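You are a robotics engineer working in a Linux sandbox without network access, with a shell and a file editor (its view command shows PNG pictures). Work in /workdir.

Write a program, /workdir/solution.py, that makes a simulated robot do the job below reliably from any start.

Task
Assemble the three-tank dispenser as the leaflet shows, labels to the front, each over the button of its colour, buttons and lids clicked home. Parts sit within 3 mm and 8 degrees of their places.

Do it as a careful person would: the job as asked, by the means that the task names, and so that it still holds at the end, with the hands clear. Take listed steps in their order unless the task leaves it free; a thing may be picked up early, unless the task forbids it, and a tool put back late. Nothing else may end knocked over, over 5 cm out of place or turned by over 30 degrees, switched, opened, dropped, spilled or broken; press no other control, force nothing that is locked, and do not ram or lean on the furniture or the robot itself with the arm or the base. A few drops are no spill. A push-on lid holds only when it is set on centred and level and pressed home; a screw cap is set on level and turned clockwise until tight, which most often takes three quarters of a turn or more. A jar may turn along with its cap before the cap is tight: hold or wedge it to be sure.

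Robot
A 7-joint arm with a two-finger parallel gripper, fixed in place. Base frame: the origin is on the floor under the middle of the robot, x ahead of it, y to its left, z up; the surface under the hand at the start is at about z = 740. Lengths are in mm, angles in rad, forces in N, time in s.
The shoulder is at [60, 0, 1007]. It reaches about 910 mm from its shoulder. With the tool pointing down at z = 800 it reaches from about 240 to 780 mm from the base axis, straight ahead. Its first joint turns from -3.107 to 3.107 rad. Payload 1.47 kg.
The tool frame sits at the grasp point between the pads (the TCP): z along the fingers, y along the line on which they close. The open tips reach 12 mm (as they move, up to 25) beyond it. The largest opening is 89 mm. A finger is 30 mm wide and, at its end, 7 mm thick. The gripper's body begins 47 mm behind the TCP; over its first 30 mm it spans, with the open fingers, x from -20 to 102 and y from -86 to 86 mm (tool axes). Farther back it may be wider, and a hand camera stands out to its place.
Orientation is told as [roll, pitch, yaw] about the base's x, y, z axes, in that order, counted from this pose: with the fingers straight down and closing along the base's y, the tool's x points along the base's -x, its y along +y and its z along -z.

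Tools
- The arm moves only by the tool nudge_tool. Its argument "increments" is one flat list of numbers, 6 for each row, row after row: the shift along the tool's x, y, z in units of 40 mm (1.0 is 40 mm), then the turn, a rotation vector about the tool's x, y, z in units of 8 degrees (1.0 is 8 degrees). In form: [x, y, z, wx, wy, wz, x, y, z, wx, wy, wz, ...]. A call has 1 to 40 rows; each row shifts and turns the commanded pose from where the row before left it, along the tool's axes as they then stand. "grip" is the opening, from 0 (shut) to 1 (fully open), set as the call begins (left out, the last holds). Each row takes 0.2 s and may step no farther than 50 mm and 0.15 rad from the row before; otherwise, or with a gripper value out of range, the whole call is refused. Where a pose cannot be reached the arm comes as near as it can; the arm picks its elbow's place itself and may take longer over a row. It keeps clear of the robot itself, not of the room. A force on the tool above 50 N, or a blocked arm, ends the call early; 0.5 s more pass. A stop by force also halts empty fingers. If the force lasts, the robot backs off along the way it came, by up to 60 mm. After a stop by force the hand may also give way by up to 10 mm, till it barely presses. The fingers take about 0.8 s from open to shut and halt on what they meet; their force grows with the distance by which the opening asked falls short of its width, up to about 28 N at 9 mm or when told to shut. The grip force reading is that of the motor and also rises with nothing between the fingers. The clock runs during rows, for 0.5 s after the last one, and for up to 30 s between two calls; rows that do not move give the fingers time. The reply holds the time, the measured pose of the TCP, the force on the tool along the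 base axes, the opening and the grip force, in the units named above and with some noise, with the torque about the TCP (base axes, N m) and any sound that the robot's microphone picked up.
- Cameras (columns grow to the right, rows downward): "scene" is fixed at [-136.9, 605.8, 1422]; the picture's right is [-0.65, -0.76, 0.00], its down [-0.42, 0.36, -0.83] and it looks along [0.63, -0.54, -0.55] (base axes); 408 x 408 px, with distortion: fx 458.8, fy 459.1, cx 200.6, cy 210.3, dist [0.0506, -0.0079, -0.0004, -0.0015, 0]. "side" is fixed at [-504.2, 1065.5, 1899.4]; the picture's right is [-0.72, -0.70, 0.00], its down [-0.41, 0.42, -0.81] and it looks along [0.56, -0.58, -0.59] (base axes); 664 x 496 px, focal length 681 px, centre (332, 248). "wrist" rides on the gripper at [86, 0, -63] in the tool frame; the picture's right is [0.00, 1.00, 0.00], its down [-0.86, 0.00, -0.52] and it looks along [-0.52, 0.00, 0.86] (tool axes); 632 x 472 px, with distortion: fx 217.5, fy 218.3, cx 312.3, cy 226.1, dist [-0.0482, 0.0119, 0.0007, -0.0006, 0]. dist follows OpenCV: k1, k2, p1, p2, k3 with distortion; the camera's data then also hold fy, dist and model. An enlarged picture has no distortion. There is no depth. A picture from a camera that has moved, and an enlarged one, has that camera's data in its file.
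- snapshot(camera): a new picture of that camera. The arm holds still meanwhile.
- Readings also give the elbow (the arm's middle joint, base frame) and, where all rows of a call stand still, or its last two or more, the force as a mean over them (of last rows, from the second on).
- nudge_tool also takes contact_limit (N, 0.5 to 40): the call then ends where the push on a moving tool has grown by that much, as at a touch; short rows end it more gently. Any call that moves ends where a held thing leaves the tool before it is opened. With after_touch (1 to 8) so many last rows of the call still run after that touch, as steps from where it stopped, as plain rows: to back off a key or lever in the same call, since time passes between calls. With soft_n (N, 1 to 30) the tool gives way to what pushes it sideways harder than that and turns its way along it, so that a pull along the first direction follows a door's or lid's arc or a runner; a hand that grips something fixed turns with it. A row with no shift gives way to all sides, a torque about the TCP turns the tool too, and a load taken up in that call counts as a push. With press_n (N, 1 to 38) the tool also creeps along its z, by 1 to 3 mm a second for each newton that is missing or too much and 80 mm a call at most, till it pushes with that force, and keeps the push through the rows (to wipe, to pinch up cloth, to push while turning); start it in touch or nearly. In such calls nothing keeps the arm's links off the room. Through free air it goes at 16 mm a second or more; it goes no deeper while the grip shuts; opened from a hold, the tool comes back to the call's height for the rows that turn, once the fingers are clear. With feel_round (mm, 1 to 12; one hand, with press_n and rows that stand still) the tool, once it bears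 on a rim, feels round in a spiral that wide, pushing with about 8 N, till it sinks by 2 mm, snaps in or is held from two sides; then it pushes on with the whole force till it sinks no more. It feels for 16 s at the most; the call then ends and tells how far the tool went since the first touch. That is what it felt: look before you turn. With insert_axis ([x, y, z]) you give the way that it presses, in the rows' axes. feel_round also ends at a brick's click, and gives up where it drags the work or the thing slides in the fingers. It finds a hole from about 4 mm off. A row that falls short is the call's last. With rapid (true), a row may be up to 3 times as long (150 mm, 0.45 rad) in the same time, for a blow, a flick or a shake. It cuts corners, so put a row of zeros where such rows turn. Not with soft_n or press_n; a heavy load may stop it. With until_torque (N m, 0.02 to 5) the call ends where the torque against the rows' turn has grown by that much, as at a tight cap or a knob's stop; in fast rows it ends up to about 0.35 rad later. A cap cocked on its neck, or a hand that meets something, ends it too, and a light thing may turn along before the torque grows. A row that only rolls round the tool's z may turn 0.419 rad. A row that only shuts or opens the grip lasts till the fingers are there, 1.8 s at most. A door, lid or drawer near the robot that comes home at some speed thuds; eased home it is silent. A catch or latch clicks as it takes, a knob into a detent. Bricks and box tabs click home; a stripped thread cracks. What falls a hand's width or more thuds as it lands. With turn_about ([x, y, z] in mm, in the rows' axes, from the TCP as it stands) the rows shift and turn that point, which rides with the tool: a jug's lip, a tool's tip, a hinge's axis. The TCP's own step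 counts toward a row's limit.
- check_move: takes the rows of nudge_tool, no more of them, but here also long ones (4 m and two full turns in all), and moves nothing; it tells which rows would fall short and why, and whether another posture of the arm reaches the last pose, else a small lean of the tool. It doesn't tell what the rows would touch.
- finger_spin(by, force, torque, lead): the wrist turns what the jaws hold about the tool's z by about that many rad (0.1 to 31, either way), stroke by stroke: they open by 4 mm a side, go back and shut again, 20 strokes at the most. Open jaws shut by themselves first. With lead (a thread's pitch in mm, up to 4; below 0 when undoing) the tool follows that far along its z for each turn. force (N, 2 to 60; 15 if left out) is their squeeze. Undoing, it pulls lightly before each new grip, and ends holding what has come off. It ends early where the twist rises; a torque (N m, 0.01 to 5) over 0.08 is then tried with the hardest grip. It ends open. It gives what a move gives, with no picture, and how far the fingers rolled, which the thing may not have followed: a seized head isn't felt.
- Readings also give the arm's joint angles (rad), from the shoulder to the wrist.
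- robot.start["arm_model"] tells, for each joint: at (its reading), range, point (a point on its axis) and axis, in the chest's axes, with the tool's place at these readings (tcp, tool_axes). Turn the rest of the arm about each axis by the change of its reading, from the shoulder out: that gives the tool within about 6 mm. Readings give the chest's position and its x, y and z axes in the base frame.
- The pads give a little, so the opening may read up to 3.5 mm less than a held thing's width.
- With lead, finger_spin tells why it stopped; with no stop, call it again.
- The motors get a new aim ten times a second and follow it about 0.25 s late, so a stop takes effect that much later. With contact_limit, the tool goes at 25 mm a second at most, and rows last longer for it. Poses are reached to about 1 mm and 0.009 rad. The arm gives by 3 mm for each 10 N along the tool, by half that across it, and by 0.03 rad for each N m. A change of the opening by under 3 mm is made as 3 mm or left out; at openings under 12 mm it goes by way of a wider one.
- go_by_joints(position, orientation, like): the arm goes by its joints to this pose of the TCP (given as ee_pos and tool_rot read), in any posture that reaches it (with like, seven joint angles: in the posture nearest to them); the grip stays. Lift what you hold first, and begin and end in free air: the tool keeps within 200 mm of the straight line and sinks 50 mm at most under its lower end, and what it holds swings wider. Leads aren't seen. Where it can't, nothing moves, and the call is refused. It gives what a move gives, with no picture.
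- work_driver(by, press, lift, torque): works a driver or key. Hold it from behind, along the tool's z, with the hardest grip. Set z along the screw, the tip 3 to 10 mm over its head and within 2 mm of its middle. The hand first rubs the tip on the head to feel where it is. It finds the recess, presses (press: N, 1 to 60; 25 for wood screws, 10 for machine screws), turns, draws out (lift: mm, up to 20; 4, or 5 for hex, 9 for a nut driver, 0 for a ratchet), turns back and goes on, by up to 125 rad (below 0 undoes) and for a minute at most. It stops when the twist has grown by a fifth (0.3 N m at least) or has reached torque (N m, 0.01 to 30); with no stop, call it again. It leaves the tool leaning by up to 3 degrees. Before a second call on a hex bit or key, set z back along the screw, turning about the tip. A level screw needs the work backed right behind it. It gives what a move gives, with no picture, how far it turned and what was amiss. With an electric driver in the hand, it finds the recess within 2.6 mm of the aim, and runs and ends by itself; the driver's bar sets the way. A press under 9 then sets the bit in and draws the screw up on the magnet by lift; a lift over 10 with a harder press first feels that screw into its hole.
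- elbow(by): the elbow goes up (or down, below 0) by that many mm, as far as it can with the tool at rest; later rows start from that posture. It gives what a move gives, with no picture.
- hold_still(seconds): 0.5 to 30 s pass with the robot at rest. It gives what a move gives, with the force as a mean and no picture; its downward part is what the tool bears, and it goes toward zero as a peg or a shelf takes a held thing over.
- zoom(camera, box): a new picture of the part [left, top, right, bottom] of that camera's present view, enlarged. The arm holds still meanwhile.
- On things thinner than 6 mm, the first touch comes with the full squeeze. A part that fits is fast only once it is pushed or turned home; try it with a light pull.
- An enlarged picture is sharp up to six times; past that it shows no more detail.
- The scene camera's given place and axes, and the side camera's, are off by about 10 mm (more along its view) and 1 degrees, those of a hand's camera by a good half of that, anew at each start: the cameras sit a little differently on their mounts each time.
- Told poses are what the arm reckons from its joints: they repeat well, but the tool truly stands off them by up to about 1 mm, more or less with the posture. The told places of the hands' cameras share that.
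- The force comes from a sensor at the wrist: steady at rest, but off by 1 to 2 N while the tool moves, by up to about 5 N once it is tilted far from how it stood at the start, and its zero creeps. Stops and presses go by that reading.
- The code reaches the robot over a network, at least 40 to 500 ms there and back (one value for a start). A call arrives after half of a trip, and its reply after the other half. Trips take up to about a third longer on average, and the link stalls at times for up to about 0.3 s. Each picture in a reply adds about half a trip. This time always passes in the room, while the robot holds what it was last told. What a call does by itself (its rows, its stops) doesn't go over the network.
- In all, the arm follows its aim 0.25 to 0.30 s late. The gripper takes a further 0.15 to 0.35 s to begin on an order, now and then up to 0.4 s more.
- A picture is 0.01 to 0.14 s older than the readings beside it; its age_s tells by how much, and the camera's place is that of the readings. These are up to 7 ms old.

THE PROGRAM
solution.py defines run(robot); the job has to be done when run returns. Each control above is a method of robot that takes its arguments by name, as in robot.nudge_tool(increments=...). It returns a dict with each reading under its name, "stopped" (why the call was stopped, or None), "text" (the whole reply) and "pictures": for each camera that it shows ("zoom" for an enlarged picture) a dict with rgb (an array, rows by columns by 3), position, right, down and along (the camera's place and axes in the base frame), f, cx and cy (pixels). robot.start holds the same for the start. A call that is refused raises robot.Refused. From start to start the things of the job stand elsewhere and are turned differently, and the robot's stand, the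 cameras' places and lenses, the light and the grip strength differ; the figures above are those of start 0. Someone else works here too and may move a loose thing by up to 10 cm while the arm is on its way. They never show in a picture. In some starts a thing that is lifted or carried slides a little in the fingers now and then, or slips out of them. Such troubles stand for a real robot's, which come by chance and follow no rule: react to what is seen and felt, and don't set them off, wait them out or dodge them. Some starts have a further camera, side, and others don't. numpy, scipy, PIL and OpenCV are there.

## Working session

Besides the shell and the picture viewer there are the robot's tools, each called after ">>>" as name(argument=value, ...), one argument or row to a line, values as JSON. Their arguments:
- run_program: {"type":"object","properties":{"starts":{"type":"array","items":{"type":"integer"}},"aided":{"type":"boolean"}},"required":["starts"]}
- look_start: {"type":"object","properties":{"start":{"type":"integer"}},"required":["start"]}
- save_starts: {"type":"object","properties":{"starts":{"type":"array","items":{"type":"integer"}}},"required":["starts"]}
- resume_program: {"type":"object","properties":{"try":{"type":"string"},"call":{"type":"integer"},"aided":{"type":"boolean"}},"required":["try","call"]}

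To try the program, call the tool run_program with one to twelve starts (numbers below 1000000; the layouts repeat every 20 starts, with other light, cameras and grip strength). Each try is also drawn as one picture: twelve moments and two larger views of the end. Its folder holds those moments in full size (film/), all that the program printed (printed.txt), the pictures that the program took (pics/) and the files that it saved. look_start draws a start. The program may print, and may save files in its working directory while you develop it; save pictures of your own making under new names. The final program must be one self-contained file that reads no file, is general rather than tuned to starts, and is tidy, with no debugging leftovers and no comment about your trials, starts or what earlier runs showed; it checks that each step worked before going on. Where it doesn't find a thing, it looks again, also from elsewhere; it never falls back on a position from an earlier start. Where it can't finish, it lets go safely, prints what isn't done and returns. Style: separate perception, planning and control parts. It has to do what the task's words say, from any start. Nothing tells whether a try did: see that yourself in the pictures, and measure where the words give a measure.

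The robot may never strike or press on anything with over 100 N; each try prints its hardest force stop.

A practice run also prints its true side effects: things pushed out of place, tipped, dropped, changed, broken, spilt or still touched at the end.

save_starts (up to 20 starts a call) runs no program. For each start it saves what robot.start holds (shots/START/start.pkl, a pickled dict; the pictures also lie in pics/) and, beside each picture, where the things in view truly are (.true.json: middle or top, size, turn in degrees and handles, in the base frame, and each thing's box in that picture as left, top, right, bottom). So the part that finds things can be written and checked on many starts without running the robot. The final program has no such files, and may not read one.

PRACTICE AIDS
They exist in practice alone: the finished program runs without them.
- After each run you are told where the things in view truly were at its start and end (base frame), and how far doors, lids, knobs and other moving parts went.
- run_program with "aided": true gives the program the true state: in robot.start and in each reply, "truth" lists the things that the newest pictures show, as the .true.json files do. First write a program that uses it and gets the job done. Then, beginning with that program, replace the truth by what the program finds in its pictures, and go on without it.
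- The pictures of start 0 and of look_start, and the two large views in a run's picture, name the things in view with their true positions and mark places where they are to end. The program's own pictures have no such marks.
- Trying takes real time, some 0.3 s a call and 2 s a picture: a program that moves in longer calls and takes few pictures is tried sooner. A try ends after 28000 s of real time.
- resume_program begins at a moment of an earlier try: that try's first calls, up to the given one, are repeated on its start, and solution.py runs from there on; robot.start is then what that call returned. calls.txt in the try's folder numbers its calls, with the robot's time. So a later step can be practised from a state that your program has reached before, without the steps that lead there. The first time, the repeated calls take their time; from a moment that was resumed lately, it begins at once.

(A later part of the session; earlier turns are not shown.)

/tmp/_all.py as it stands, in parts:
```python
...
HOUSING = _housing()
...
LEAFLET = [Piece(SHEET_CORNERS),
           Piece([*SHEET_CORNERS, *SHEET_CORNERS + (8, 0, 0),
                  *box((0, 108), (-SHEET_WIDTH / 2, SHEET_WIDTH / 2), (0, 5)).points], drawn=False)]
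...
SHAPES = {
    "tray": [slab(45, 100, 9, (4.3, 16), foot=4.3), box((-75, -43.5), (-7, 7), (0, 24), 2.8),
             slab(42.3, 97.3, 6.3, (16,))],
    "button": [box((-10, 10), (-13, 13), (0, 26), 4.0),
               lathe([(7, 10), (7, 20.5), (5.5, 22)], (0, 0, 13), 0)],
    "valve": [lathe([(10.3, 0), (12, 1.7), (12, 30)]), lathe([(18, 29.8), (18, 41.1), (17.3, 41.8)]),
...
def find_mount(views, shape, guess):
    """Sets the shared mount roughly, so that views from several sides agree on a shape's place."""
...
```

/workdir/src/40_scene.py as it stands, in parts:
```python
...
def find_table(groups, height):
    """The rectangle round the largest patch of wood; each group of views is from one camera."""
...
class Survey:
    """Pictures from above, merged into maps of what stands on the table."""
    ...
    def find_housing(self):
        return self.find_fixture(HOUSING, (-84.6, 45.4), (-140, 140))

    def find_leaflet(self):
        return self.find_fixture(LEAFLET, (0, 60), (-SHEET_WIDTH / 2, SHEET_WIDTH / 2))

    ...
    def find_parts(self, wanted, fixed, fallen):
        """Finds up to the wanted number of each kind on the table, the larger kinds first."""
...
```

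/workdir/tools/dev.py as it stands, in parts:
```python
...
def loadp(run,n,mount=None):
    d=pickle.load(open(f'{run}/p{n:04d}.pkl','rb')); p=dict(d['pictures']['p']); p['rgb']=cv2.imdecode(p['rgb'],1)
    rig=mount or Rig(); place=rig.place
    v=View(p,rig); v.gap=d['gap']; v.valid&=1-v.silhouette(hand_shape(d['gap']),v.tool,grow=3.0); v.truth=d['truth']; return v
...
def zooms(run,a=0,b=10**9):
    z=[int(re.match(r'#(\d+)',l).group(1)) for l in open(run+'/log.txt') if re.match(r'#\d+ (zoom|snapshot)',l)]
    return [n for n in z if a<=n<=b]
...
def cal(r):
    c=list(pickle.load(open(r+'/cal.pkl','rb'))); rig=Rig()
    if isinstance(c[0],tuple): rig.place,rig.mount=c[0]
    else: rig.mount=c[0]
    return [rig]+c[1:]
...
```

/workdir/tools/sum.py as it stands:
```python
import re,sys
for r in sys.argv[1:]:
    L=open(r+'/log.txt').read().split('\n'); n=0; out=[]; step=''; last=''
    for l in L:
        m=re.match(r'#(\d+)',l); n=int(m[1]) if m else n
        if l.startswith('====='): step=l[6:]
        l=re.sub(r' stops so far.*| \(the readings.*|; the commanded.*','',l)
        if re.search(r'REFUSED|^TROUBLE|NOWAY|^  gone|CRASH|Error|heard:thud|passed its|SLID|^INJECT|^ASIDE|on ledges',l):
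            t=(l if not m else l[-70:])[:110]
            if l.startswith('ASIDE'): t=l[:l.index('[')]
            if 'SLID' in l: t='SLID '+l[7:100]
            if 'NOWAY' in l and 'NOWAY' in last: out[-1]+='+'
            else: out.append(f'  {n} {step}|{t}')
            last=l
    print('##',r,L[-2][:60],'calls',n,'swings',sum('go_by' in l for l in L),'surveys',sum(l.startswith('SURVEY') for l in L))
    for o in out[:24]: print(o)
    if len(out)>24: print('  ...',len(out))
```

>>> run_program(
  starts=[3,4,9,10,11,12,13,14,15,16,17,18],
  aided=true,
)

```text
start 3: the program ran to its end; ended at 1180 s after 718 calls; force stops 0; side effects: none; picture: runs/023_start3/film.png
truly, at the start (base frame, mm): drip tray middle [417.0, 374.0, 752.0], turned 67.0 degrees; valve middle [516.0, -446.0, 770.0], turned 100.0 degrees; seal ring middle [358.0, 147.0, 744.0], turned -113.0 degrees; green label tank middle [558.0, 285.0, 785.0], turned -84.0 degrees; valve middle [384.0, 54.0, 770.0], turned -15.0 degrees; seal ring middle [677.0, 201.0, 744.0], turned -118.0 degrees; yellow label tank middle [543.0, 195.0, 785.0], turned 70.0 degrees; valve middle [564.0, -292.0, 770.0], turned 11.0 degrees; seal ring middle [670.0, 279.0, 744.0], turned 148.0 degrees; pink label tank middle [648.0, 390.0, 785.0], turned 152.0 degrees; green push button middle [445.0, -209.0, 753.0], turned -95.0 degrees; tank lid middle [549.0, -219.0, 752.0], turned -126.0 degrees; yellow push button middle [347.0, -343.0, 753.0], turned -107.0 degrees; tank lid middle [447.0, -300.0, 752.0], turned -65.0 degrees; pink push button middle [345.0, -235.0, 753.0], turned -114.0 degrees; tank lid middle [408.0, -411.0, 752.0], turned -102.0 degrees
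truly, at the end (base frame, mm): drip tray middle [516.0, -5.0, 757.0], turned -90.0 degrees; valve middle [550.0, 75.0, 838.0], turned 168.0 degrees; seal ring middle [550.0, 75.0, 854.0], turned -99.0 degrees; green label tank middle [550.0, 75.0, 903.0], turned -90.0 degrees; valve middle [550.0, -5.0, 838.0], turned 146.0 degrees; seal ring middle [549.0, -86.0, 854.0], turned -178.0 degrees; yellow label tank middle [550.0, -5.0, 903.0], turned -90.0 degrees; valve middle [550.0, -86.0, 838.0], turned 11.0 degrees; seal ring middle [550.0, -5.0, 854.0], turned 89.0 degrees; pink label tank middle [550.0, -86.0, 903.0], turned -90.0 degrees; green push button middle [510.0, 75.0, 824.0], turned -90.0 degrees; tank lid middle [550.0, -86.0, 954.0], turned -180.0 degrees; yellow push button middle [510.0, -5.0, 824.0], turned -90.0 degrees; tank lid middle [550.0, -5.0, 954.0], turned -90.0 degrees; pink push button middle [510.0, -85.0, 824.0], turned -90.0 degrees; tank lid middle [550.0, 75.0, 954.0], turned 0.0 degrees
The dispenser is assembled.

start 4: the program ran to its end; ended at 1198 s after 664 calls; force stops 0; side effects: none; picture: runs/023_start4/film.png
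truly, at the start (base frame, mm): drip tray middle [458.0, 247.0, 752.0], turned -114.0 degrees; valve middle [710.0, -110.0, 770.0], turned -68.0 degrees; seal ring middle [425.0, 36.0, 744.0], turned 145.0 degrees; green label tank middle [670.0, 307.0, 785.0], turned 66.0 degrees; valve middle [604.0, -222.0, 770.0], turned -150.0 degrees; seal ring middle [688.0, 55.0, 744.0], turned 148.0 degrees; yellow label tank middle [612.0, 214.0, 785.0], turned -61.0 degrees; valve middle [468.0, -47.0, 770.0], turned -163.0 degrees; seal ring middle [520.0, 423.0, 744.0], turned 50.0 degrees; pink label tank middle [728.0, 392.0, 785.0], turned 94.0 degrees; green push button middle [406.0, -157.0, 753.0], turned -109.0 degrees; tank lid middle [480.0, -221.0, 752.0], turned -71.0 degrees; yellow push button middle [402.0, -264.0, 753.0], turned -60.0 degrees; tank lid middle [483.0, -303.0, 752.0], turned -104.0 degrees; pink push button middle [388.0, -211.0, 753.0], turned -85.0 degrees; tank lid middle [601.0, -342.0, 752.0], turned 51.0 degrees
truly, at the end (base frame, mm): drip tray middle [566.0, -5.0, 757.0], turned -90.0 degrees; valve middle [600.0, -85.0, 838.0], turned -122.0 degrees; seal ring middle [600.0, 75.0, 854.0], turned 175.0 degrees; green label tank middle [601.0, 74.0, 903.0], turned -90.0 degrees; valve middle [600.0, -6.0, 838.0], turned -169.0 degrees; seal ring middle [600.0, -85.0, 854.0], turned 15.0 degrees; yellow label tank middle [600.0, -6.0, 903.0], turned -91.0 degrees; valve middle [600.0, 75.0, 838.0], turned -40.0 degrees; seal ring middle [601.0, -5.0, 854.0], turned -18.0 degrees; pink label tank middle [601.0, -85.0, 903.0], turned -90.0 degrees; green push button middle [560.0, 75.0, 824.0], turned -90.0 degrees; tank lid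 middle [601.0, 74.0, 954.0], turned 0.0 degrees; yellow push button middle [560.0, -5.0, 824.0], turned -90.0 degrees; tank lid middle [600.0, -6.0, 954.0], turned -91.0 degrees; pink push button middle [560.0, -85.0, 824.0], turned -90.0 degrees; tank lid middle [601.0, -85.0, 954.0], turned 0.0 degrees
The dispenser is assembled.

start 9: the simulator could not run this start; take another

start 10: the program ran to its end; ended at 1247 s after 744 calls; force stops 0; side effects: none; picture: runs/023_start10/film.png
truly, at the start (base frame, mm): drip tray middle [431.0, 226.0, 752.0], turned 81.0 degrees; valve middle [412.0, -572.0, 770.0], turned -15.0 degrees; seal ring middle [695.0, -94.0, 744.0], turned -51.0 degrees; green label tank middle [657.0, 213.0, 785.0], turned -100.0 degrees; valve middle [364.0, -178.0, 770.0], turned -54.0 degrees; seal ring middle [701.0, 2.0, 744.0], turned 28.0 degrees; yellow label tank middle [554.0, 121.0, 785.0], turned 10.0 degrees; valve middle [525.0, -455.0, 770.0], turned 99.0 degrees; seal ring middle [421.0, 56.0, 744.0], turned -96.0 degrees; pink label tank middle [620.0, 331.0, 785.0], turned 70.0 degrees; green push button middle [367.0, -358.0, 753.0], turned -91.0 degrees; tank lid middle [476.0, -316.0, 752.0], turned -145.0 degrees; yellow push button middle [347.0, -471.0, 753.0], turned -99.0 degrees; tank lid middle [455.0, -405.0, 752.0], turned -79.0 degrees; pink push button middle [447.0, -197.0, 753.0], turned -110.0 degrees; tank lid middle [429.0, -478.0, 752.0], turned -95.0 degrees
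truly, at the end (base frame, mm): drip tray middle [516.0, -105.0, 757.0], turned -90.0 degrees; valve middle [550.0, -106.0, 838.0], turned 11.0 degrees; seal ring middle [550.0, -186.0, 854.0], turned -113.0 degrees; green label tank middle [551.0, -26.0, 903.0], turned -90.0 degrees; valve middle [550.0, -186.0, 838.0], turned -83.0 degrees; seal ring middle [550.0, -106.0, 854.0], turned 58.0 degrees; yellow label tank middle [550.0, -106.0, 903.0], turned -90.0 degrees; valve middle [550.0, -26.0, 838.0], turned 117.0 degrees; seal ring middle [551.0, -26.0, 854.0], turned -125.0 degrees; pink label tank middle [551.0, -186.0, 903.0], turned -90.0 degrees; green push button middle [510.0, -25.0, 824.0], turned -90.0 degrees; tank lid middle [551.0, -186.0, 954.0], turned 180.0 degrees; yellow push button middle [510.0, -105.0, 824.0], turned -90.0 degrees; tank lid middle [550.0, -106.0, 954.0], turned -90.0 degrees; pink push button middle [510.0, -185.0, 824.0], turned -90.0 degrees; tank lid middle [551.0, -26.0, 954.0], turned -90.0 degrees
The dispenser is assembled.

start 11: the program ran to its end; ended at 1002 s after 594 calls; force stops 0; side effects: none; picture: runs/023_start11/film.png
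truly, at the start (base frame, mm): drip tray middle [318.0, 309.0, 752.0], turned -108.0 degrees; seal ring middle [587.0, 78.0, 744.0], turned 130.0 degrees; green label tank middle [509.0, 313.0, 785.0], turned -159.0 degrees; valve middle [426.0, -413.0, 770.0], turned 139.0 degrees; seal ring middle [289.0, 127.0, 744.0], turned -179.0 degrees; yellow label tank middle [466.0, 200.0, 785.0], turned -83.0 degrees; valve middle [402.0, -513.0, 770.0], turned 111.0 degrees; seal ring middle [551.0, 134.0, 744.0], turned 86.0 degrees; pink label tank middle [506.0, 449.0, 785.0], turned 133.0 degrees; green push button middle [244.0, -278.0, 753.0], turned -85.0 degrees; tank lid middle [387.0, -178.0, 752.0], turned -110.0 degrees; yellow push button middle [287.0, -369.0, 753.0], turned -69.0 degrees; tank lid middle [413.0, -269.0, 752.0], turned -175.0 degrees; pink push button middle [273.0, -197.0, 753.0], turned -89.0 degrees; tank lid middle [335.0, -278.0, 752.0], turned -67.0 degrees; short peg middle [268.0, 694.0, 767.0], turned -90.0 degrees
truly, at the end (base frame, mm): drip tray middle [416.0, -5.0, 757.0], turned -90.0 degrees; valve middle [450.0, -85.0, 838.0], turned -115.0 degrees; seal ring middle [449.0, 74.0, 854.0], turned 153.0 degrees; green label tank middle [449.0, 74.0, 903.0], turned -92.0 degrees; valve middle [450.0, -6.0, 838.0], turned 151.0 degrees; seal ring middle [449.0, -6.0, 854.0], turned 105.0 degrees; yellow label tank middle [450.0, -6.0, 903.0], turned -90.0 degrees; valve middle [450.0, 75.0, 838.0], turned -156.0 degrees; seal ring middle [450.0, -85.0, 854.0], turned 12.0 degrees; pink label tank middle [450.0, -85.0, 903.0], turned -89.0 degrees; green push button middle [410.0, 75.0, 824.0], turned -90.0 degrees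; tank lid middle [450.0, -85.0, 954.0], turned -179.0 degrees; yellow push button middle [410.0, -5.0, 824.0], turned -90.0 degrees; tank lid middle [449.0, 74.0, 954.0], turned -92.0 degrees; pink push button middle [410.0, -85.0, 824.0], turned -90.0 degrees; tank lid middle [450.0, -6.0, 954.0], turned -89.0 degrees
The dispenser is assembled.

start 12: the simulator could not run this start; take another

start 13: the program did not end by itself; ended at 61 s after 46 calls; force stops 0; side effects: none; picture: runs/023_start13/film.png
truly, at the start (base frame, mm): drip tray middle [499.0, 163.0, 752.0], turned -100.0 degrees; valve middle [387.0, -193.0, 770.0], turned 114.0 degrees; seal ring middle [711.0, -94.0, 744.0], turned -170.0 degrees; green label tank middle [721.0, 154.0, 785.0], turned -106.0 degrees; valve middle [468.0, -157.0, 770.0], turned -88.0 degrees; seal ring middle [644.0, 202.0, 744.0], turned 111.0 degrees; yellow label tank middle [629.0, 125.0, 785.0], turned -91.0 degrees; valve middle [504.0, -596.0, 770.0], turned 141.0 degrees; seal ring middle [556.0, 321.0, 744.0], turned 69.0 degrees; pink label tank middle [650.0, 287.0, 785.0], turned 8.0 degrees; green push button middle [412.0, -394.0, 753.0], turned -83.0 degrees; tank lid middle [486.0, -305.0, 752.0], turned -101.0 degrees; yellow push button middle [385.0, -462.0, 753.0], turned -86.0 degrees; tank lid middle [480.0, -411.0, 752.0], turned -87.0 degrees; pink push button middle [449.0, -219.0, 753.0], turned -62.0 degrees; tank lid middle [456.0, -511.0, 752.0], turned -72.0 degrees
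truly, at the end (base frame, mm): drip tray middle [499.0, 163.0, 752.0], turned -100.0 degrees; valve middle [387.0, -193.0, 770.0], turned 114.0 degrees; seal ring middle [711.0, -94.0, 744.0], turned -170.0 degrees; green label tank middle [721.0, 154.0, 785.0], turned -106.0 degrees; valve middle [468.0, -157.0, 770.0], turned -88.0 degrees; seal ring middle [644.0, 202.0, 744.0], turned 111.0 degrees; yellow label tank middle [629.0, 125.0, 785.0], turned -91.0 degrees; valve middle [504.0, -596.0, 770.0], turned 141.0 degrees; seal ring middle [556.0, 321.0, 744.0], turned 69.0 degrees; pink label tank middle [650.0, 287.0, 785.0], turned 8.0 degrees; green push button middle [412.0, -394.0, 753.0], turned -83.0 degrees; tank lid middle [486.0, -305.0, 752.0], turned -101.0 degrees; yellow push button middle [385.0, -462.0, 753.0], turned -86.0 degrees; tank lid middle [480.0, -411.0, 752.0], turned -87.0 degrees; pink push button middle [449.0, -219.0, 753.0], turned -62.0 degrees; tank lid middle [456.0, -511.0, 752.0], turned -72.0 degrees

start 14: the program ran to its end; ended at 1009 s after 555 calls; force stops 0; side effects: none; picture: runs/023_start14/film.png
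truly, at the start (base frame, mm): drip tray middle [439.0, 266.0, 752.0], turned -67.0 degrees; valve middle [468.0, -483.0, 770.0], turned 45.0 degrees; seal ring middle [710.0, -39.0, 744.0], turned -158.0 degrees; green label tank middle [730.0, 153.0, 785.0], turned -85.0 degrees; valve middle [395.0, -451.0, 770.0], turned 146.0 degrees; seal ring middle [444.0, 103.0, 744.0], turned -12.0 degrees; yellow label tank middle [653.0, 198.0, 785.0], turned -29.0 degrees; valve middle [469.0, -15.0, 770.0], turned 119.0 degrees; seal ring middle [582.0, 183.0, 744.0], turned -168.0 degrees; pink label tank middle [619.0, 366.0, 785.0], turned -18.0 degrees; green push button middle [398.0, -271.0, 753.0], turned -102.0 degrees; tank lid middle [436.0, -137.0, 752.0], turned 93.0 degrees; yellow push button middle [407.0, -390.0, 753.0], turned -103.0 degrees; tank lid middle [482.0, -210.0, 752.0], turned -79.0 degrees; pink push button middle [404.0, -225.0, 753.0], turned -96.0 degrees; tank lid middle [494.0, -318.0, 752.0], turned 81.0 degrees
truly, at the end (base frame, mm): drip tray middle [566.0, -6.0, 757.0], turned -90.0 degrees; valve middle [600.0, -85.0, 838.0], turned 56.0 degrees; seal ring middle [600.0, -85.0, 854.0], turned 82.0 degrees; green label tank middle [601.0, 75.0, 903.0], turned -90.0 degrees; valve middle [600.0, 75.0, 838.0], turned -124.0 degrees; seal ring middle [600.0, 75.0, 854.0], turned 4.0 degrees; yellow label tank middle [600.0, -5.0, 903.0], turned -90.0 degrees; valve middle [600.0, -5.0, 838.0], turned 101.0 degrees; seal ring middle [600.0, -6.0, 854.0], turned 147.0 degrees; pink label tank middle [601.0, -85.0, 903.0], turned -91.0 degrees; green push button middle [398.0, -271.0, 753.0], turned -102.0 degrees; tank lid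 middle [601.0, -85.0, 954.0], turned 89.0 degrees; yellow push button middle [560.0, -5.0, 824.0], turned -90.0 degrees; tank lid middle [601.0, 75.0, 954.0], turned 0.0 degrees; pink push button middle [404.0, -225.0, 753.0], turned -96.0 degrees; tank lid middle [600.0, -5.0, 954.0], turned 90.0 degrees
Not done: left button, right button

start 15: the simulator could not run this start; take another

start 16: the simulator could not run this start; take another

start 17: the simulator could not run this start; take another

start 18: the simulator could not run this start; take another
```

```bash
cd /workdir && ls runs | grep 023; python3 tools/sum.py runs/023_start{3,4,10,11,14}; tail -5 runs/023_start13/log.txt | cut -c1-250; cat runs/023_start13/printed.txt; ls runs/023_start13 | head -30; free -m; df -h /workdir | tail -1
```

```text
023_start10
023_start11
023_start12
023_start13
023_start14
023_start15
023_start16
023_start17
023_start18
023_start3
023_start4
023_start9
## runs/023_start3 END real 1639 cpu 112 calls 718 swings 15 surveys 2
  51 |  NOWAY [628.34 454.8  910.53] False+
  62 tray 1|ASIDE valve 0 
  84 tray 1|SLID 0.69 215 [-1.07 -0.42 -0.61 -0.28  1.53 -0.09] | slid 0.77 214 [ 0.08  0.38 -1.65 -0.03  1.7 
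  110 button 0|  NOWAY [473.56  75.54 838.4 ] True
  110 button 0|TROUBLE button 0 there is no clear way
  112 button 0|ASIDE button 0 
  449 tank 1|SLID 0.34 236 [-4.56 -0.18 -0.37 -0.08  2.28 -0.01] | slid 0.41 223 [  3.69   0.06 -16.18  -0.04  
  449 tank 1|TROUBLE tank 1 it can't be told how the tank lies in the fingers
  450 tank 1|ASIDE tank 0 
  453 tank 1|SLID 0.46 260 [ 1.87  0.11  1.45  0.03 -3.98  0.01] | slid 0.58 248 [ 11.27   0.21 -22.61   0.12  
  501 tank 1|  NOWAY [628.52 454.37 910.53] False+
  546 tank 2|ASIDE tank 0 
## runs/023_start4 END real 1607 cpu 92 calls 664 swings 18 surveys 1
  54 |  NOWAY [678.06 435.55 910.53] False++
  68 tray 1|ASIDE valve 0 
  137 button 0|  NOWAY [544.39  74.44 920.07] True
  389 ring 2|SLID 0.53 143 [ 0.6   0.14  0.13  0.03 -3.15 -0.03] | slid 0.87 143 [-1.34 -0.37 -3.88 -0.02  5.68
  484 tank 2|ASIDE tank 0 
  656 lid 2|  NOWAY [ 573.93  -85.62 1056.11] True
## runs/023_start10 END real 1678 cpu 110 calls 744 swings 16 surveys 2
  63 tray 1|ASIDE valve 0 
  84 tray 1|ASIDE button 0 
  185 button 0|TROUBLE button 0 the arm fell short of its aim
  186 button 0|ASIDE button 0 
  423 ring 1|TROUBLE ring 1 the hand met something on its way
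## runs/023_start11 END real 1479 cpu 92 calls 594 swings 8 surveys 1
  418 tank 2|ASIDE tank 0 
## runs/023_start14 END real 1483 cpu 134 calls 555 swings 12 surveys 1
  62 tray 1|ASIDE valve 0 
  101 button 0|TROUBLE button 0 the button can't be taken up
  102 button 0|TROUBLE button 0 the button can't be taken up
  103 button 0|TROUBLE button 0 the button can't be taken up
  104 button 0|TROUBLE button 0 the button can't be taken up
  105 button 0|TROUBLE button 0 the button can't be taken up
  106 button 0|TROUBLE button 0 the button can't be taken up
  107 button 0|TROUBLE button 0 the button can't be taken up
  108 button 0|TROUBLE button 0 the button can't be taken up
  127 button 1|SLID 0.67 44 [-2.92  0.05 -0.37  0.1   4.5  -0.01] | slid 0.99 47 [ 0.42  0.01 -3.47  0.05  0.76 -
  144 button 2|TROUBLE button 2 the button can't be taken up
  145 button 2|TROUBLE button 2 the button can't be taken up
  146 button 2|TROUBLE button 2 the button can't be taken up
  147 button 2|TROUBLE button 2 the button can't be taken up
  148 button 2|TROUBLE button 2 the button can't be taken up
  149 button 2|TROUBLE button 2 the button can't be taken up
  150 button 2|TROUBLE button 2 the button can't be taken up
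  151 button 2|TROUBLE button 2 the button can't be taken up
#41 nudge incre=[0.6, 18.2, 0.0, -24.4, 0.0, 278.9, 40] -> 56.6 [547.2, -144.1, 1006.2] [-0.2, 4.8, -0.2] F [0.0, -0.2, -0.3] M [0.02, -0.01, -0.02] gap 88.9 0.1 J [-0.61, 0.18, 0.37, 1.7, -0.09, 1.35, 2.92] 
#42 nudge incre=[0.0, 0.0, 0.0, 0.0, 0.0, 0.0, 1] -> 57.6 [547.3, -144.2, 1006.3] [-0.2, 4.8, -0.1] F [-0.35, -0.14, -0.1] M [0.04, -0.06, -0.02] gap 88.9 0.1 J [-0.61, 0.18, 0.37, 1.7, -0.09, 1.35, 2.92] 
#43 zoom [232, 139, 459, 308] T valve [468.0, -157.0, 770.0] rel [59.2, -12.2, 242.2] yaw -88.0 tilt 0 
#45 nudge incre=[47.8, 90.0, 20.6, 0.0, -17.0, -0.0, 7] -> 60.2 [494.6, -53.3, 983.7] [-0.1, -11.9, -0.2] F [0.4, 0.3, 0.2] M [-0.06, 0.07, -0.02] gap 88.9 0.0 J [-0.63, -0.3, 0.46, 2.32, 0.21, 0.89, 2.86] 
#46 zoom [169, 138, 387, 301] T valve [468.0, -157.0, 770.0] rel [69.9, -103.4, 203.9] yaw -88.0 tilt 0 
calls.txt
film
film.png
log.txt
p0004.pkl
p0005.pkl
p0008.pkl
p0009.pkl
p0012.pkl
p0013.pkl
p0016.pkl
p0017.pkl
p0020.pkl
p0021.pkl
p0024.pkl
p0025.pkl
p0028.pkl
p0029.pkl
p0032.pkl
p0033.pkl
p0036.pkl
p0039.pkl
p0043.pkl
p0046.pkl
pics
printed.txt
solution.py
               total        used        free      shared  buff/cache   available
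Mem:            3984         378        3176          13         665        3605
Swap:              0           0           0
/dev/vda        252G  6.6G   75G   9% /
```

```bash
cd /workdir && dmesg 2>/dev/null | tail -8 | cut -c1-220; for s in 9 12 15 16 17 18; do echo "== $s"; ls runs/023_start$s | wc -l; tail -n 2 runs/023_start$s/log.txt 2>/dev/null | cut -c1-150; cat runs/023_start$s/printed.txt 2>/dev/null| tail -3; done; tail -3 runs/023_start13/calls.txt | cut -c1-200; cat tools/dev.py
```

```text
== 9
24
#47 nudge incre=[47.8, 90.0, 20.6, -0.0, -17.0, 0.0, 7] -> 57.9 [540.3, 41.5, 988.2] [0.0, -12.0, -0.1] F [-0.2, 0.0, -0.1] M [-0.01, -0.05, -0.01] ga
#48 zoom [161, 133, 391, 304] T green label tank [585.0, 163.0, 785.0] rel [-1.1, 121.6, 208.0] yaw -91.0 tilt 0 
== 12
24
#51 nudge incre=[47.8, 90.0, 20.6, 0.0, -17.0, -0.0, 7] -> 82.0 [493.1, -101.7, 986.3] [-0.2, -12.0, -0.3] F [0.1, -0.1, -0.1] M [0.01, 0.01, 0.0] gap
#52 zoom [166, 136, 389, 302] T seal ring [471.0, -193.0, 744.0] rel [71.4, -90.5, 232.9] yaw 100.0 tilt 0 
== 15
24
#48 nudge incre=[47.8, 90.0, 20.6, 0.0, -17.0, -0.0, 7] -> 63.8 [543.3, -45.2, 988.3] [-0.1, -12.2, -0.2] F [-0.3, -0.1, 0.0] M [0.03, -0.05, 0.0] gap
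#49 zoom [162, 132, 392, 304] T valve [707.0, -71.0, 770.0] rel [-113.9, -24.8, 248.0] yaw 44.0 tilt 0 
== 16
24
#50 nudge incre=[47.8, 90.0, 20.6, -0.0, -17.0, -0.0, 7] -> 84.8 [384.1, -44.4, 986.4] [0.1, -12.2, -0.2] F [-0.2, 0.2, -0.3] M [-0.03, -0.03, 0.0] ga
#51 zoom [163, 134, 389, 302] T valve [400.0, -70.0, 770.0] rel [30.1, -25.8, 214.9] yaw 39.0 tilt 0 
== 17
24
#48 zoom [166, 137, 387, 302] T yellow label tank [551.0, -317.0, 785.0] rel [-126.9, 118.1, 231.4] yaw -174.0 tilt 0 
SURVEY [('tray', 0, 613.0, -54.0, 0.83), ('tank', 0, 552.0, -318.0, 0.83), ('tank', 0, 644.0, -218.0, 0.81), ('tank', 0, 774.0, -144.0, 0.77), ('lid',
== 18
24
#48 nudge incre=[47.8, 90.0, 20.6, 0.0, -17.0, 0.0, 7] -> 72.6 [435.9, -52.6, 987.2] [-0.1, -12.1, 0.3] F [0.1, -0.2, 0.1] M [0.02, 0.01, 0.01] gap 88
#49 zoom [165, 135, 390, 303] T tank lid [398.0, -176.0, 752.0] rel [86.9, -122.8, 222.2] yaw -126.0 tilt 0 
44 58.1 s check_move
45 60.2 s nudge_tool
46 60.4 s zoom
import glob,pickle,sys,os
_src=''.join(open(f).read() for f in sorted(glob.glob('/workdir/src/[0-9]*.py')))
exec(compile(_src,'/tmp/_all.py','exec')); open('/tmp/_all.py','w').write(_src)
from PIL import Image
def LOG(*a): pass
def SHOW(p): return untwist(p) * [1, 1, 1, 57.3, 57.3, 57.3]
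np.set_printoptions(precision=2,suppress=True,linewidth=160)
def load(f,mount=None,gap=None):
    return View(list(pickle.load(open(f,'rb'))['pictures'].values())[0],mount,gap)
def bright(rgb):
    m=rgb.astype(float); return (255*(m/np.percentile(m,99.5)).clip(0,1)**0.8).astype('uint8')
def draw(view,items,blockers=(),im=None,col=(255,0,0)):
    im=bright(view.rgb) if im is None else im
    for shape,pose in items:
        p,n,o=outline(view,shape,pose,blockers,spacing=5)
        for u in view.pixels(p): cv2.circle(im,(int(round(u[0]*8)),int(round(u[1]*8))),7,col,-1,shift=3)
    return im
def montage(ims,out,cols,scale=1):
    ims=[cv2.resize(m,None,fx=scale,fy=scale,interpolation=cv2.INTER_AREA) if scale!=1 else m for m in ims]
    h=max(m.shape[0] for m in ims);w=max(m.shape[1] for m in ims)
    W=np.zeros((h*((len(ims)+cols-1)//cols),w*cols,3),'uint8')
    for i,m in enumerate(ims): W[h*(i//cols):h*(i//cols)+m.shape[0],w*(i%cols):w*(i%cols)+m.shape[1]]=m if m.ndim==3 else m[...,None]
    Image.fromarray(W).save(out)
def fit_geometry(groups,par,free,widths,calibrate=False,dof=(5,5,1e-3,1e-5,1e-5,0.2)):
    """groups: list of [views,pose,blockers]; fits shape parameters, poses and (maybe) mount, with per-view slack."""
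    par=dict(par); nv=sum(len(g[0]) for g in groups); nf=len(free); ng=len(groups)
    for width in widths:
        N=nf+6*ng+6+6*nv; H=np.zeros((N,N)); b=np.zeros(N); iv=0; tot=cnt=0
        for gi,g in enumerate(groups):
            build=g[2]; shape=build(par); ds={}
            for ki,k in enumerate(free):
                if k.split('_')[0]!=build.__name__: continue
                s2=build({**par,k:par[k]+0.01}); ds[ki]=[((b.points-a.points)/0.01,(b.radius-a.radius)/0.01) for a,b in zip(shape,s2)]
            for v in g[0]:
                P,n,o=outline(v,shape,g[1],[(h[2](par),h[1]) for h in groups if h is not g and h[2].__name__=='H' and g[2].__name__!='H'],spacing=4)
                if len(P)<8: iv+=1; continue
                wp=max(width*v.f/np.median(P[:,2]),0.8); off,st=match_edges(v,P,n,wp)
                w=st*(1-(off/(2.5*wp+.5))**2).clip(0)**2; tot+=w.sum(); cnt+=len(w)
                S=pixel_slopes(v,P,n); J=np.zeros((len(P),N)); tc=inverse(v.camera)@g[1]; Po=apply(inverse(tc),P); So=S[:,:3]@tc[:3,:3]
                for pi,piece in enumerate(shape):
                    m=o==pi
                    if not m.any(): continue
                    q=Po[m]-piece.radius*So[m]/np.linalg.norm(So[m],axis=1)[:,None]
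                    sup=So[m]@piece.points.T/np.linalg.norm(So[m],axis=1)[:,None]; idx=np.argsort(-sup,1)[:,:2]
                    A,B=piece.points[idx[:,0]],piece.points[idx[:,1]]; t=(((q-A)*(B-A)).sum(1)/(((B-A)**2).sum(1)+1e-9)).clip(0,1)[:,None]
                    for k in ds:
                        dV,dr=ds[k][pi]; J[m,k]=(So[m]*((1-t)*dV[idx[:,0]]+t*dV[idx[:,1]])).sum(1)+dr*np.linalg.norm(So[m],axis=1)
                J[:,nf+6*gi:][:,:6]=S@adjoint(tc); J[:,nf+6*ng:][:,:6]=-S; J[:,nf+6*ng+6+6*iv:][:,:6]=-S; iv+=1
                w=w/(1+wp)**2; H+=J.T*w@J; b+=J.T*w@off
        pr=1/np.r_[np.full(nf,2.),np.tile(dof,ng),MOUNT_FREEDOM if calibrate else np.full(6,1e-7),np.tile(POSE_NOISE,nv)]**2
        C=np.linalg.inv(H+np.diag(pr)); x=C@b
        for k,name in enumerate(free): par[name]+=x[k]
        for gi,g in enumerate(groups): g[1]=g[1]@twist(x[nf+6*gi:][:6])
        if calibrate: m=groups[0][0][0].mount; m[:]=m@twist(x[nf+6*ng:][:6])
    print('match',round(tot/cnt,2),' '.join(f'{k}={par[k]:.2f}({np.sqrt(C[i,i]):.2f})' for i,k in enumerate(free)))
    print(' view slack rms',x[nf+6*ng+6:].reshape(-1,6).std(0)*[1,1,1,1e3,1e3,1e3])
    for g in groups: print(' pose',g[2].__name__,g[1][:3,3],np.degrees(untwist(g[1])[3:]))
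    return par
def loadp(run,n,mount=None):
    d=pickle.load(open(f'{run}/p{n:04d}.pkl','rb')); p=dict(d['pictures']['p']); p['rgb']=cv2.imdecode(p['rgb'],1)
    rig=mount or Rig(); place=rig.place
    v=View(p,rig); v.gap=d['gap']; v.valid&=1-v.silhouette(hand_shape(d['gap']),v.tool,grow=3.0); v.truth=d['truth']; return v
import re
def zooms(run,a=0,b=10**9):
    z=[int(re.match(r'#(\d+)',l).group(1)) for l in open(run+'/log.txt') if re.match(r'#\d+ (zoom|snapshot)',l)]
    return [n for n in z if a<=n<=b]
def true_things(views):
    T={}
    for v in views:
        for t in v.truth or []: T[(t['name'],tuple(t['centre']))]=t
    out=[]
    for t in T.values():
        k=t['name'].split()[-1]
        if k not in SHAPES or (k=='tray' and 'drip' not in t['name']): continue
        P=shift(*t['centre'][:2],t['foot_top_z'][0])@turn(z=deg(t['yaw']+90))
        if k=='tray': P=P@shift(15)
        if k=='button': P=P@shift(-6)
        th=Thing(k,P); th.name=t['name']; out.append(th)
    return out
def survey_run(r,n=16):
    m,H,L=cal(r)[:3]; V=[loadp(r,k,m) for k in zooms(r)[:n]]
    t=find_table([V],H[2,3]); S=Survey(V,t); return V,S,H
def cal(r):
    c=list(pickle.load(open(r+'/cal.pkl','rb'))); rig=Rig()
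    if isinstance(c[0],tuple): rig.place,rig.mount=c[0]
    else: rig.mount=c[0]
    return [rig]+c[1:]
def state(r,n=None):
    fs=sorted(glob.glob(r+'/state*.pkl')); f=fs[0] if n is None else [f for f in fs if int(f[-8:-4])<=n][-1]
    d=pickle.load(open(f,'rb')); rig=Rig(); rig.place,rig.mount,rig._readings=d['rig']
    sc=Scene(Table(*d['table']),d['housing'],d['leaflet'],d['wood'],[Thing(*t) for t in d['loose']],{k:Thing(*t) for k,t in d['fitted'].items()})
    return d,rig,sc
def surveys(r):
    """picture numbers of each survey"""
    out=[];cur=[]
    for l in open(r+'/log.txt'):
        m=re.match(r'#(\d+) zoom (\[[^\]]*\])',l)
        if m and m.group(2) in ('[6, 57, 322, 293]','[310, 57, 626, 293]'): cur.append(int(m.group(1)))
        if l.startswith('SURVEY'): out.append(cur); cur=[]
    return out
```

```bash
cd /workdir && cat > /tmp/mem.py <<'E'
exec(open('tools/dev.py').read())
import resource,time
def mem(t): print(t, resource.getrusage(resource.RUSAGE_SELF).ru_maxrss//1024,'MB', round(time.process_time(),1))
mem('import')
r='runs/023_start14'
rig,H,L=cal(r)[:3]
Z=zooms(r); V=[loadp(r,k,rig) for k in Z[:20]]; print(V[0].rgb.shape); mem('load')
t=find_table([V[:16]],H[2,3]); mem('table')
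S=Survey(V[:16],t); h=S.find_housing(); l=S.find_leaflet(); mem('fix')
find_mount(V[16:20],HOUSING,H); mem('mount')
rig.mount=cal(r)[0].mount
S=Survey(V[:16],t); p=S.find_parts({k:3 if k!='tray' else 1 for k in SHAPES},[(LEAFLET,L),(HOUSING,H)],False); mem('parts')
print(sum(len(v._slopes) for v in V))
E
python3 /tmp/mem.py; sed -n '/===== button 0/,+3p' runs/023_start14/log.txt | head -8 | cut -c1-200; grep SURVEY runs/023_start14/log.txt | cut -c1-700
```

```text
import 84 MB 0.6
(472, 632, 3)
load 110 MB 0.7
table 194 MB 1.1
fix 266 MB 2.4
mount 343 MB 2.9
parts 459 MB 13.5
27
===== button 0
TROUBLE button 0 the button can't be taken up
#102 nudge incre=[0.0, 0.0, 0.0, 0.0, 0.0, 0.0, 2] -> 156.4 [537.9, -6.8, 895.4] [0.2, 0.0, -0.1] F [-0.03, 0.65, -0.43] M [-0.09, 0.0, 0.01] gap 23.1 0.0 J [1.91, -0.37, -1.84, 2.11, -0.43, 0.98, -2.
===== button 0
===== button 0
TROUBLE button 0 the button can't be taken up
#104 nudge incre=[0.0, 0.0, 0.0, 0.0, 0.0, 0.0, 2] -> 164.3 [537.9, -6.8, 895.4] [0.2, 0.0, -0.1] F [0.07, 0.58, -0.31] M [-0.09, 0.01, 0.01] gap 23.1 0.0 J [1.91, -0.37, -1.84, 2.11, -0.43, 0.98, -2.
===== button 0
SURVEY [('tray', 0, 452.0, 272.0, 0.74), ('tank', 0, 653.0, 198.0, 0.78), ('tank', 0, 730.0, 153.0, 0.73), ('tank', 0, 619.0, 367.0, 0.72), ('lid', 0, 482.0, -211.0, 0.81), ('lid', 0, 436.0, -138.0, 0.74), ('lid', 0, 494.0, -319.0, 0.73), ('valve', 0, 468.0, -484.0, 0.78), ('valve', 0, 396.0, -452.0, 0.75), ('valve', 0, 468.0, -16.0, 0.75), ('button', 0, 397.0, -225.0, 0.84), ('button', 0, 401.0, -389.0, 0.82), ('button', 0, 392.0, -271.0, 0.77), ('ring', 0, 710.0, -39.0, 0.88), ('ring', 0, 583.0, 183.0, 0.84), ('ring', 0, 445.0, 103.0, 0.78)]
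```

```bash
cd /workdir && cat tools/lg.py; python3 tools/lg.py runs/023_start3 100 114 J | cut -c1-330; echo; python3 tools/lg.py runs/023_start10 172 190 J | cut -c1-330; echo;  python3 tools/lg.py runs/023_start10 416 426 | cut -c1-300
```

```text
import sys,re
f=sys.argv[1]; a=int(sys.argv[2]) if len(sys.argv)>2 else 0; b=int(sys.argv[3]) if len(sys.argv)>3 else 10**9; keep=sys.argv[4] if len(sys.argv)>4 else ''
n=0
for l in open(f if f.endswith('txt') else f+'/log.txt'):
    m=re.match(r'#(\d+)',l)
    if m: n=int(m.group(1))
    if not a<=n<=b: continue
    if m and re.search(r'snapshot|zoom',l) and 'p' not in keep: continue
    l=l.strip().replace('incre=','').replace(', ',' ').replace('nudge ','')
    l=re.sub(r"(?<![\d.])-?0\.0(?!\d)","0",l)
    if 'J' not in keep: l=re.sub(r' J \[[^\]]*\]','',l); l=re.sub(r' like=\[[^\]]*\]','',l)
    if 'M' not in keep: l=re.sub(r' M \[[^\]]*\]','',l)
    l=re.sub(r" stops so far.*","",l); print(l[:300])
#101 [294.7 -126.7 154.2 0 0 113.4 19] -> 163.8 [432.6 -206.5 878.3] [0.1 0.1 -5.0] F [-0.8 0.1 -0.3] gap 23.1 0.1 J [1.37 0.06 -1.88 2.34 0.08 0.83 2.66]
#102 [0 0 0 0 0 0 1] grip=0.45 -> 165.2 [433.0 -206.3 878.5] [0.1 0.1 -5.0] F [-0.5 -0.11 -0.23] gap 39.9 0 J [1.37 0.06 -1.88 2.34 0.08 0.83 2.66]
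#104 [0 0 66.0 0 0 0 9] conta=6.0 -> 169.1 [433.1 -206.7 812.8] [0.2 0.2 -5.0] F [-0.3 0 0] gap 39.9 0.1 J [1.53 -0.27 -2.05 2.38 -0.39 0.68 3.0]
seen (0.99 1.0 -0.13 0.34) [-0.93 -0.52 -0.    0.   -0.    0.39]
#106 [0.9 -0.6 0 0 0 -0.4 1] -> 170.6 [432.3 -207.1 812.8] [0.1 0.2 -4.5] F [-0.2 0.3 -0.1] gap 39.9 0 J [1.53 -0.27 -2.04 2.38 -0.39 0.68 3.0]
#107 [0 0 45.0 0 0 0 6] conta=6.0 -> 173.2 [432.3 -207.2 767.2] [0.2 0.2 -4.5] F [-0.2 0.2 -0.5] gap 39.9 0.1 J [1.81 -0.35 -2.35 2.39 -0.48 0.56 3.06]
seen (0.99 1.0 -0.1 0.35) [-0.02  0.08 -0.   -0.   -0.   -0.02]
#109 [0 0 0 0 0 0 1] grip=0 -> 175.3 [432.2 -207.2 767.4] [0.1 0.2 -4.5] F [-0.29 0.09 -0.23] gap 25.9 27.6 J [1.81 -0.35 -2.35 2.39 -0.48 0.56 3.06]
gripped 0.95 67 [ 0.05 -0.    0.48 -0.12 -0.17  0.27]
check would fall short: row 13 (row 13: joint 7 at its end (1 is at the shoulder); short by 10.0 mm and 0 rad; another posture of the arm reaches the last pose)
NOWAY [473.56  75.54 838.4 ] True
TROUBLE button 0 there is no clear way
#112 [0 0 0 0 0 0 2] -> 177.9 [432.2 -207.1 767.4] [0.1 0.2 -4.5] F [-0.26 0.07 -0.17] gap 25.9 28.0 J [1.81 -0.35 -2.35 2.39 -0.48 0.56 3.06]
ASIDE button 0 [ 386.98 -142.35  740.  ] [ 380.01 -142.38  767.4     0.11    0.17   -0.21]
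#114 [55.3 62.1 -17.4 -0.1 0.2 -4.4 9] -> 181.7 [379.8 -142.5 785.4] [0.2 0.3 -0.1] F [0 0.1 -0.4] gap 25.9 28.3 J [1.6 0.03 -2.01 2.67 0.06 0.49 2.68]

seen (0.96 1.0 -0.17 0.33) [ 3.25  0.75  0.   -0.   -0.   -0.29]
#173 [-3.2 0.8 0 0 0 0.3 1] -> 341.5 [361.0 -357.5 814.9] [0.2 -0.3 -1.0] F [-0.2 0.1 -0.1] gap 40.1 0.1 J [1.77 -0.26 -2.64 2.24 -0.19 0.68 2.42]
#174 [0 0 45.0 0 0 0 6] conta=6.0 -> 344.1 [360.7 -358.2 770.0] [0.2 -0.3 -1.0] F [0.1 0.1 -0.1] gap 40.1 0.1 J [1.79 -0.37 -2.68 2.25 -0.29 0.58 2.49]
#175 [1.3 -0.5 2.1 0.2 0.3 0.2 1] -> 345.1 [359.6 -359.1 767.7] [-0.1 0.1 -1.5] F [-0.1 0 0.1] gap 40.1 0.1 J [1.8 -0.38 -2.69 2.25 -0.3 0.57 2.51]
seen (0.85 1.0 -0.09 0.36) [ 0.52  0.31  0.   -0.   -0.    0.06]
#177 [0 0 0 0 0 0 1] grip=0 -> 347.1 [359.6 -359.0 767.7] [-0.1 0.1 -1.5] F [-0.1 0.09 0.07] gap 25.9 27.8 J [1.8 -0.38 -2.69 2.25 -0.3 0.57 2.51]
gripped 0.46 72 [ 0.82 -1.1   0.17  0.11 -0.11 -0.06]
#180 [-108.8 337.2 -74.3 -0.1 -0.2 -1.6 31] -> 355.5 [474.4 -24.1 841.7] [0.4 0.1 0.7] F [-0.1 0.1 -0.5] gap 25.9 27.6 J [2.92 -0.02 -2.99 2.42 0 0.71 3.06]
hold 0.94 49 [-1.65  0.37  1.74 -0.01 -0.78  0.06] | slid 0.95 50 [-2.08  0.31  2.18 -0.02 -1.49  0.05]
seat 0.41 180 [ 1.08  1.02  0.4   0.    0.   -0.02]
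#182 [-3.1 0.7 1.2 0 0.8 0.1 1] -> 357.3 [477.0 -23.8 840.2] [0.8 0.4 0.7] F [-0.3 0.1 -0.3] gap 25.9 28.0 J [2.92 -0.04 -2.98 2.4 0.01 0.71 3.06]
#183 [0 0 0 0 0 0 2] -> 358.6 [476.9 -23.7 840.3] [0.8 0.4 0.7] F [-0.29 0.09 -0.28] gap 25.9 27.9 J [2.92 -0.04 -2.98 2.4 0.01 0.71 3.06]
#184 [-7.0 0 -0.1 0 0 0 1] conta=6.0 -> 359.8 [484.1 -24.5 840.1] [0.8 0.4 0.7] F [-0.3 0 -0.3] gap 25.9 27.8 J [2.92 -0.06 -2.98 2.38 0.01 0.72 3.06]
#185 [-0.3 1.9 2.7 0.9 0.5 0.7 1] -> 360.8 [484.0 -24.4 840.1] [0.8 0.4 0.7] F [-0.2 0.1 -0.3] gap 25.9 27.6 J [2.92 -0.06 -2.98 2.38 0.01 0.72 3.06]  out of reach approached as far as the arm can:row 1 (row 1: joint 3 7 at its end (1 is at the shoulder); short by 5.0 mm and 0.035 rad)
TROUBLE button 0 the arm fell short of its aim
#186 [0 0 0 0 0 0 2] -> 361.9 [484.0 -24.4 840.1] [0.8 0.4 0.7] F [-0.24 0.09 -0.29] gap 25.9 28.0 J [2.92 -0.06 -2.98 2.38 0.01 0.72 3.06]
ASIDE button 0 [450.73 162.88 740.  ] [444.96 163.66 766.04  -0.1    0.89  -0.05]
#188 [-33.1 104.6 57.1 3.0 2.4 -244.6 40] -> 371.7 [433.6 139.6 784.8] [0.1 0.5 -114.9] F [-0.2 -0.2 -0.2] gap 25.9 27.4 J [2.26 -0.35 -1.95 2.48 -0.58 0.6 -0.35]
#189 [13.4 19.0 0.3 1.9 0.2 -114.6 17] -> 375.9 [445.7 164.0 785.0] [-0.3 1.1 -0.3] F [-0.3 0 -0.3] gap 25.9 27.1 J [2.21 -0.77 -1.8 2.34 -1.0 0.92 -2.03]
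hold 0.96 56 [-0.04  0.44  0.08 -0.04 -0.31  0.07] | slid 0.96 56 [-0.02  0.47  0.07 -0.04 -0.32  0.07]

#417 [-115.5 113.2 -75.4 -7.5 8.0 -107.9 17] -> 721.9 [510.9 164.2 1034.6] [0 -0.1 108.1] F [0.4 0 -0.8] gap 40.8 0.1
#418 go_by posit=[510.26 163.81 1033.24] orien=[0 0 1.89] -> 725.0 [510.4 163.8 1034.8] [-0.1 0.2 108.1] F [-0.1 1.2 -0.7] gap 40.8 0.1
#420 [221.7 -224.6 155.1 0 0 63.4 15] -> 729.5 [697.7 -93.7 880.1] [-0.5 0 44.8] F [-1.7 -0.2 -1.2] gap 40.3 0.1
#421 [0 0 0 0 0 0 1] grip=0.52 -> 730.6 [696.8 -92.4 879.1] [-0.4 -0.2 44.7] F [-3.21 0.8 -1.43] gap 44.9 0.1
#423 [0 0 67.6 0 0 0 9] conta=6.0 -> 732.4 [697.0 -92.7 878.3] [-0.9 -0.6 44.8] F [-4.9 1.1 -0.1] gap 45.1 0 stopped in row 2: the force on the tool changed by as much as was aske
TROUBLE ring 1 the hand met something on its way
#424 [0 0 0 0 0 0 2] -> 733.6 [696.7 -92.8 878.4] [-0.8 -0.4 44.8] F [-5.53 1.42 0.44] gap 45.1 0.1
===== ring 1
#426 [-162.7 221.2 -157.0 -1.2 0.1 -63.5 16] -> 738.5 [512.6 161.7 1035.7] [0.7 -0.4 108.4] F [0 0.1 -0.7] gap 45.6 0.1
```

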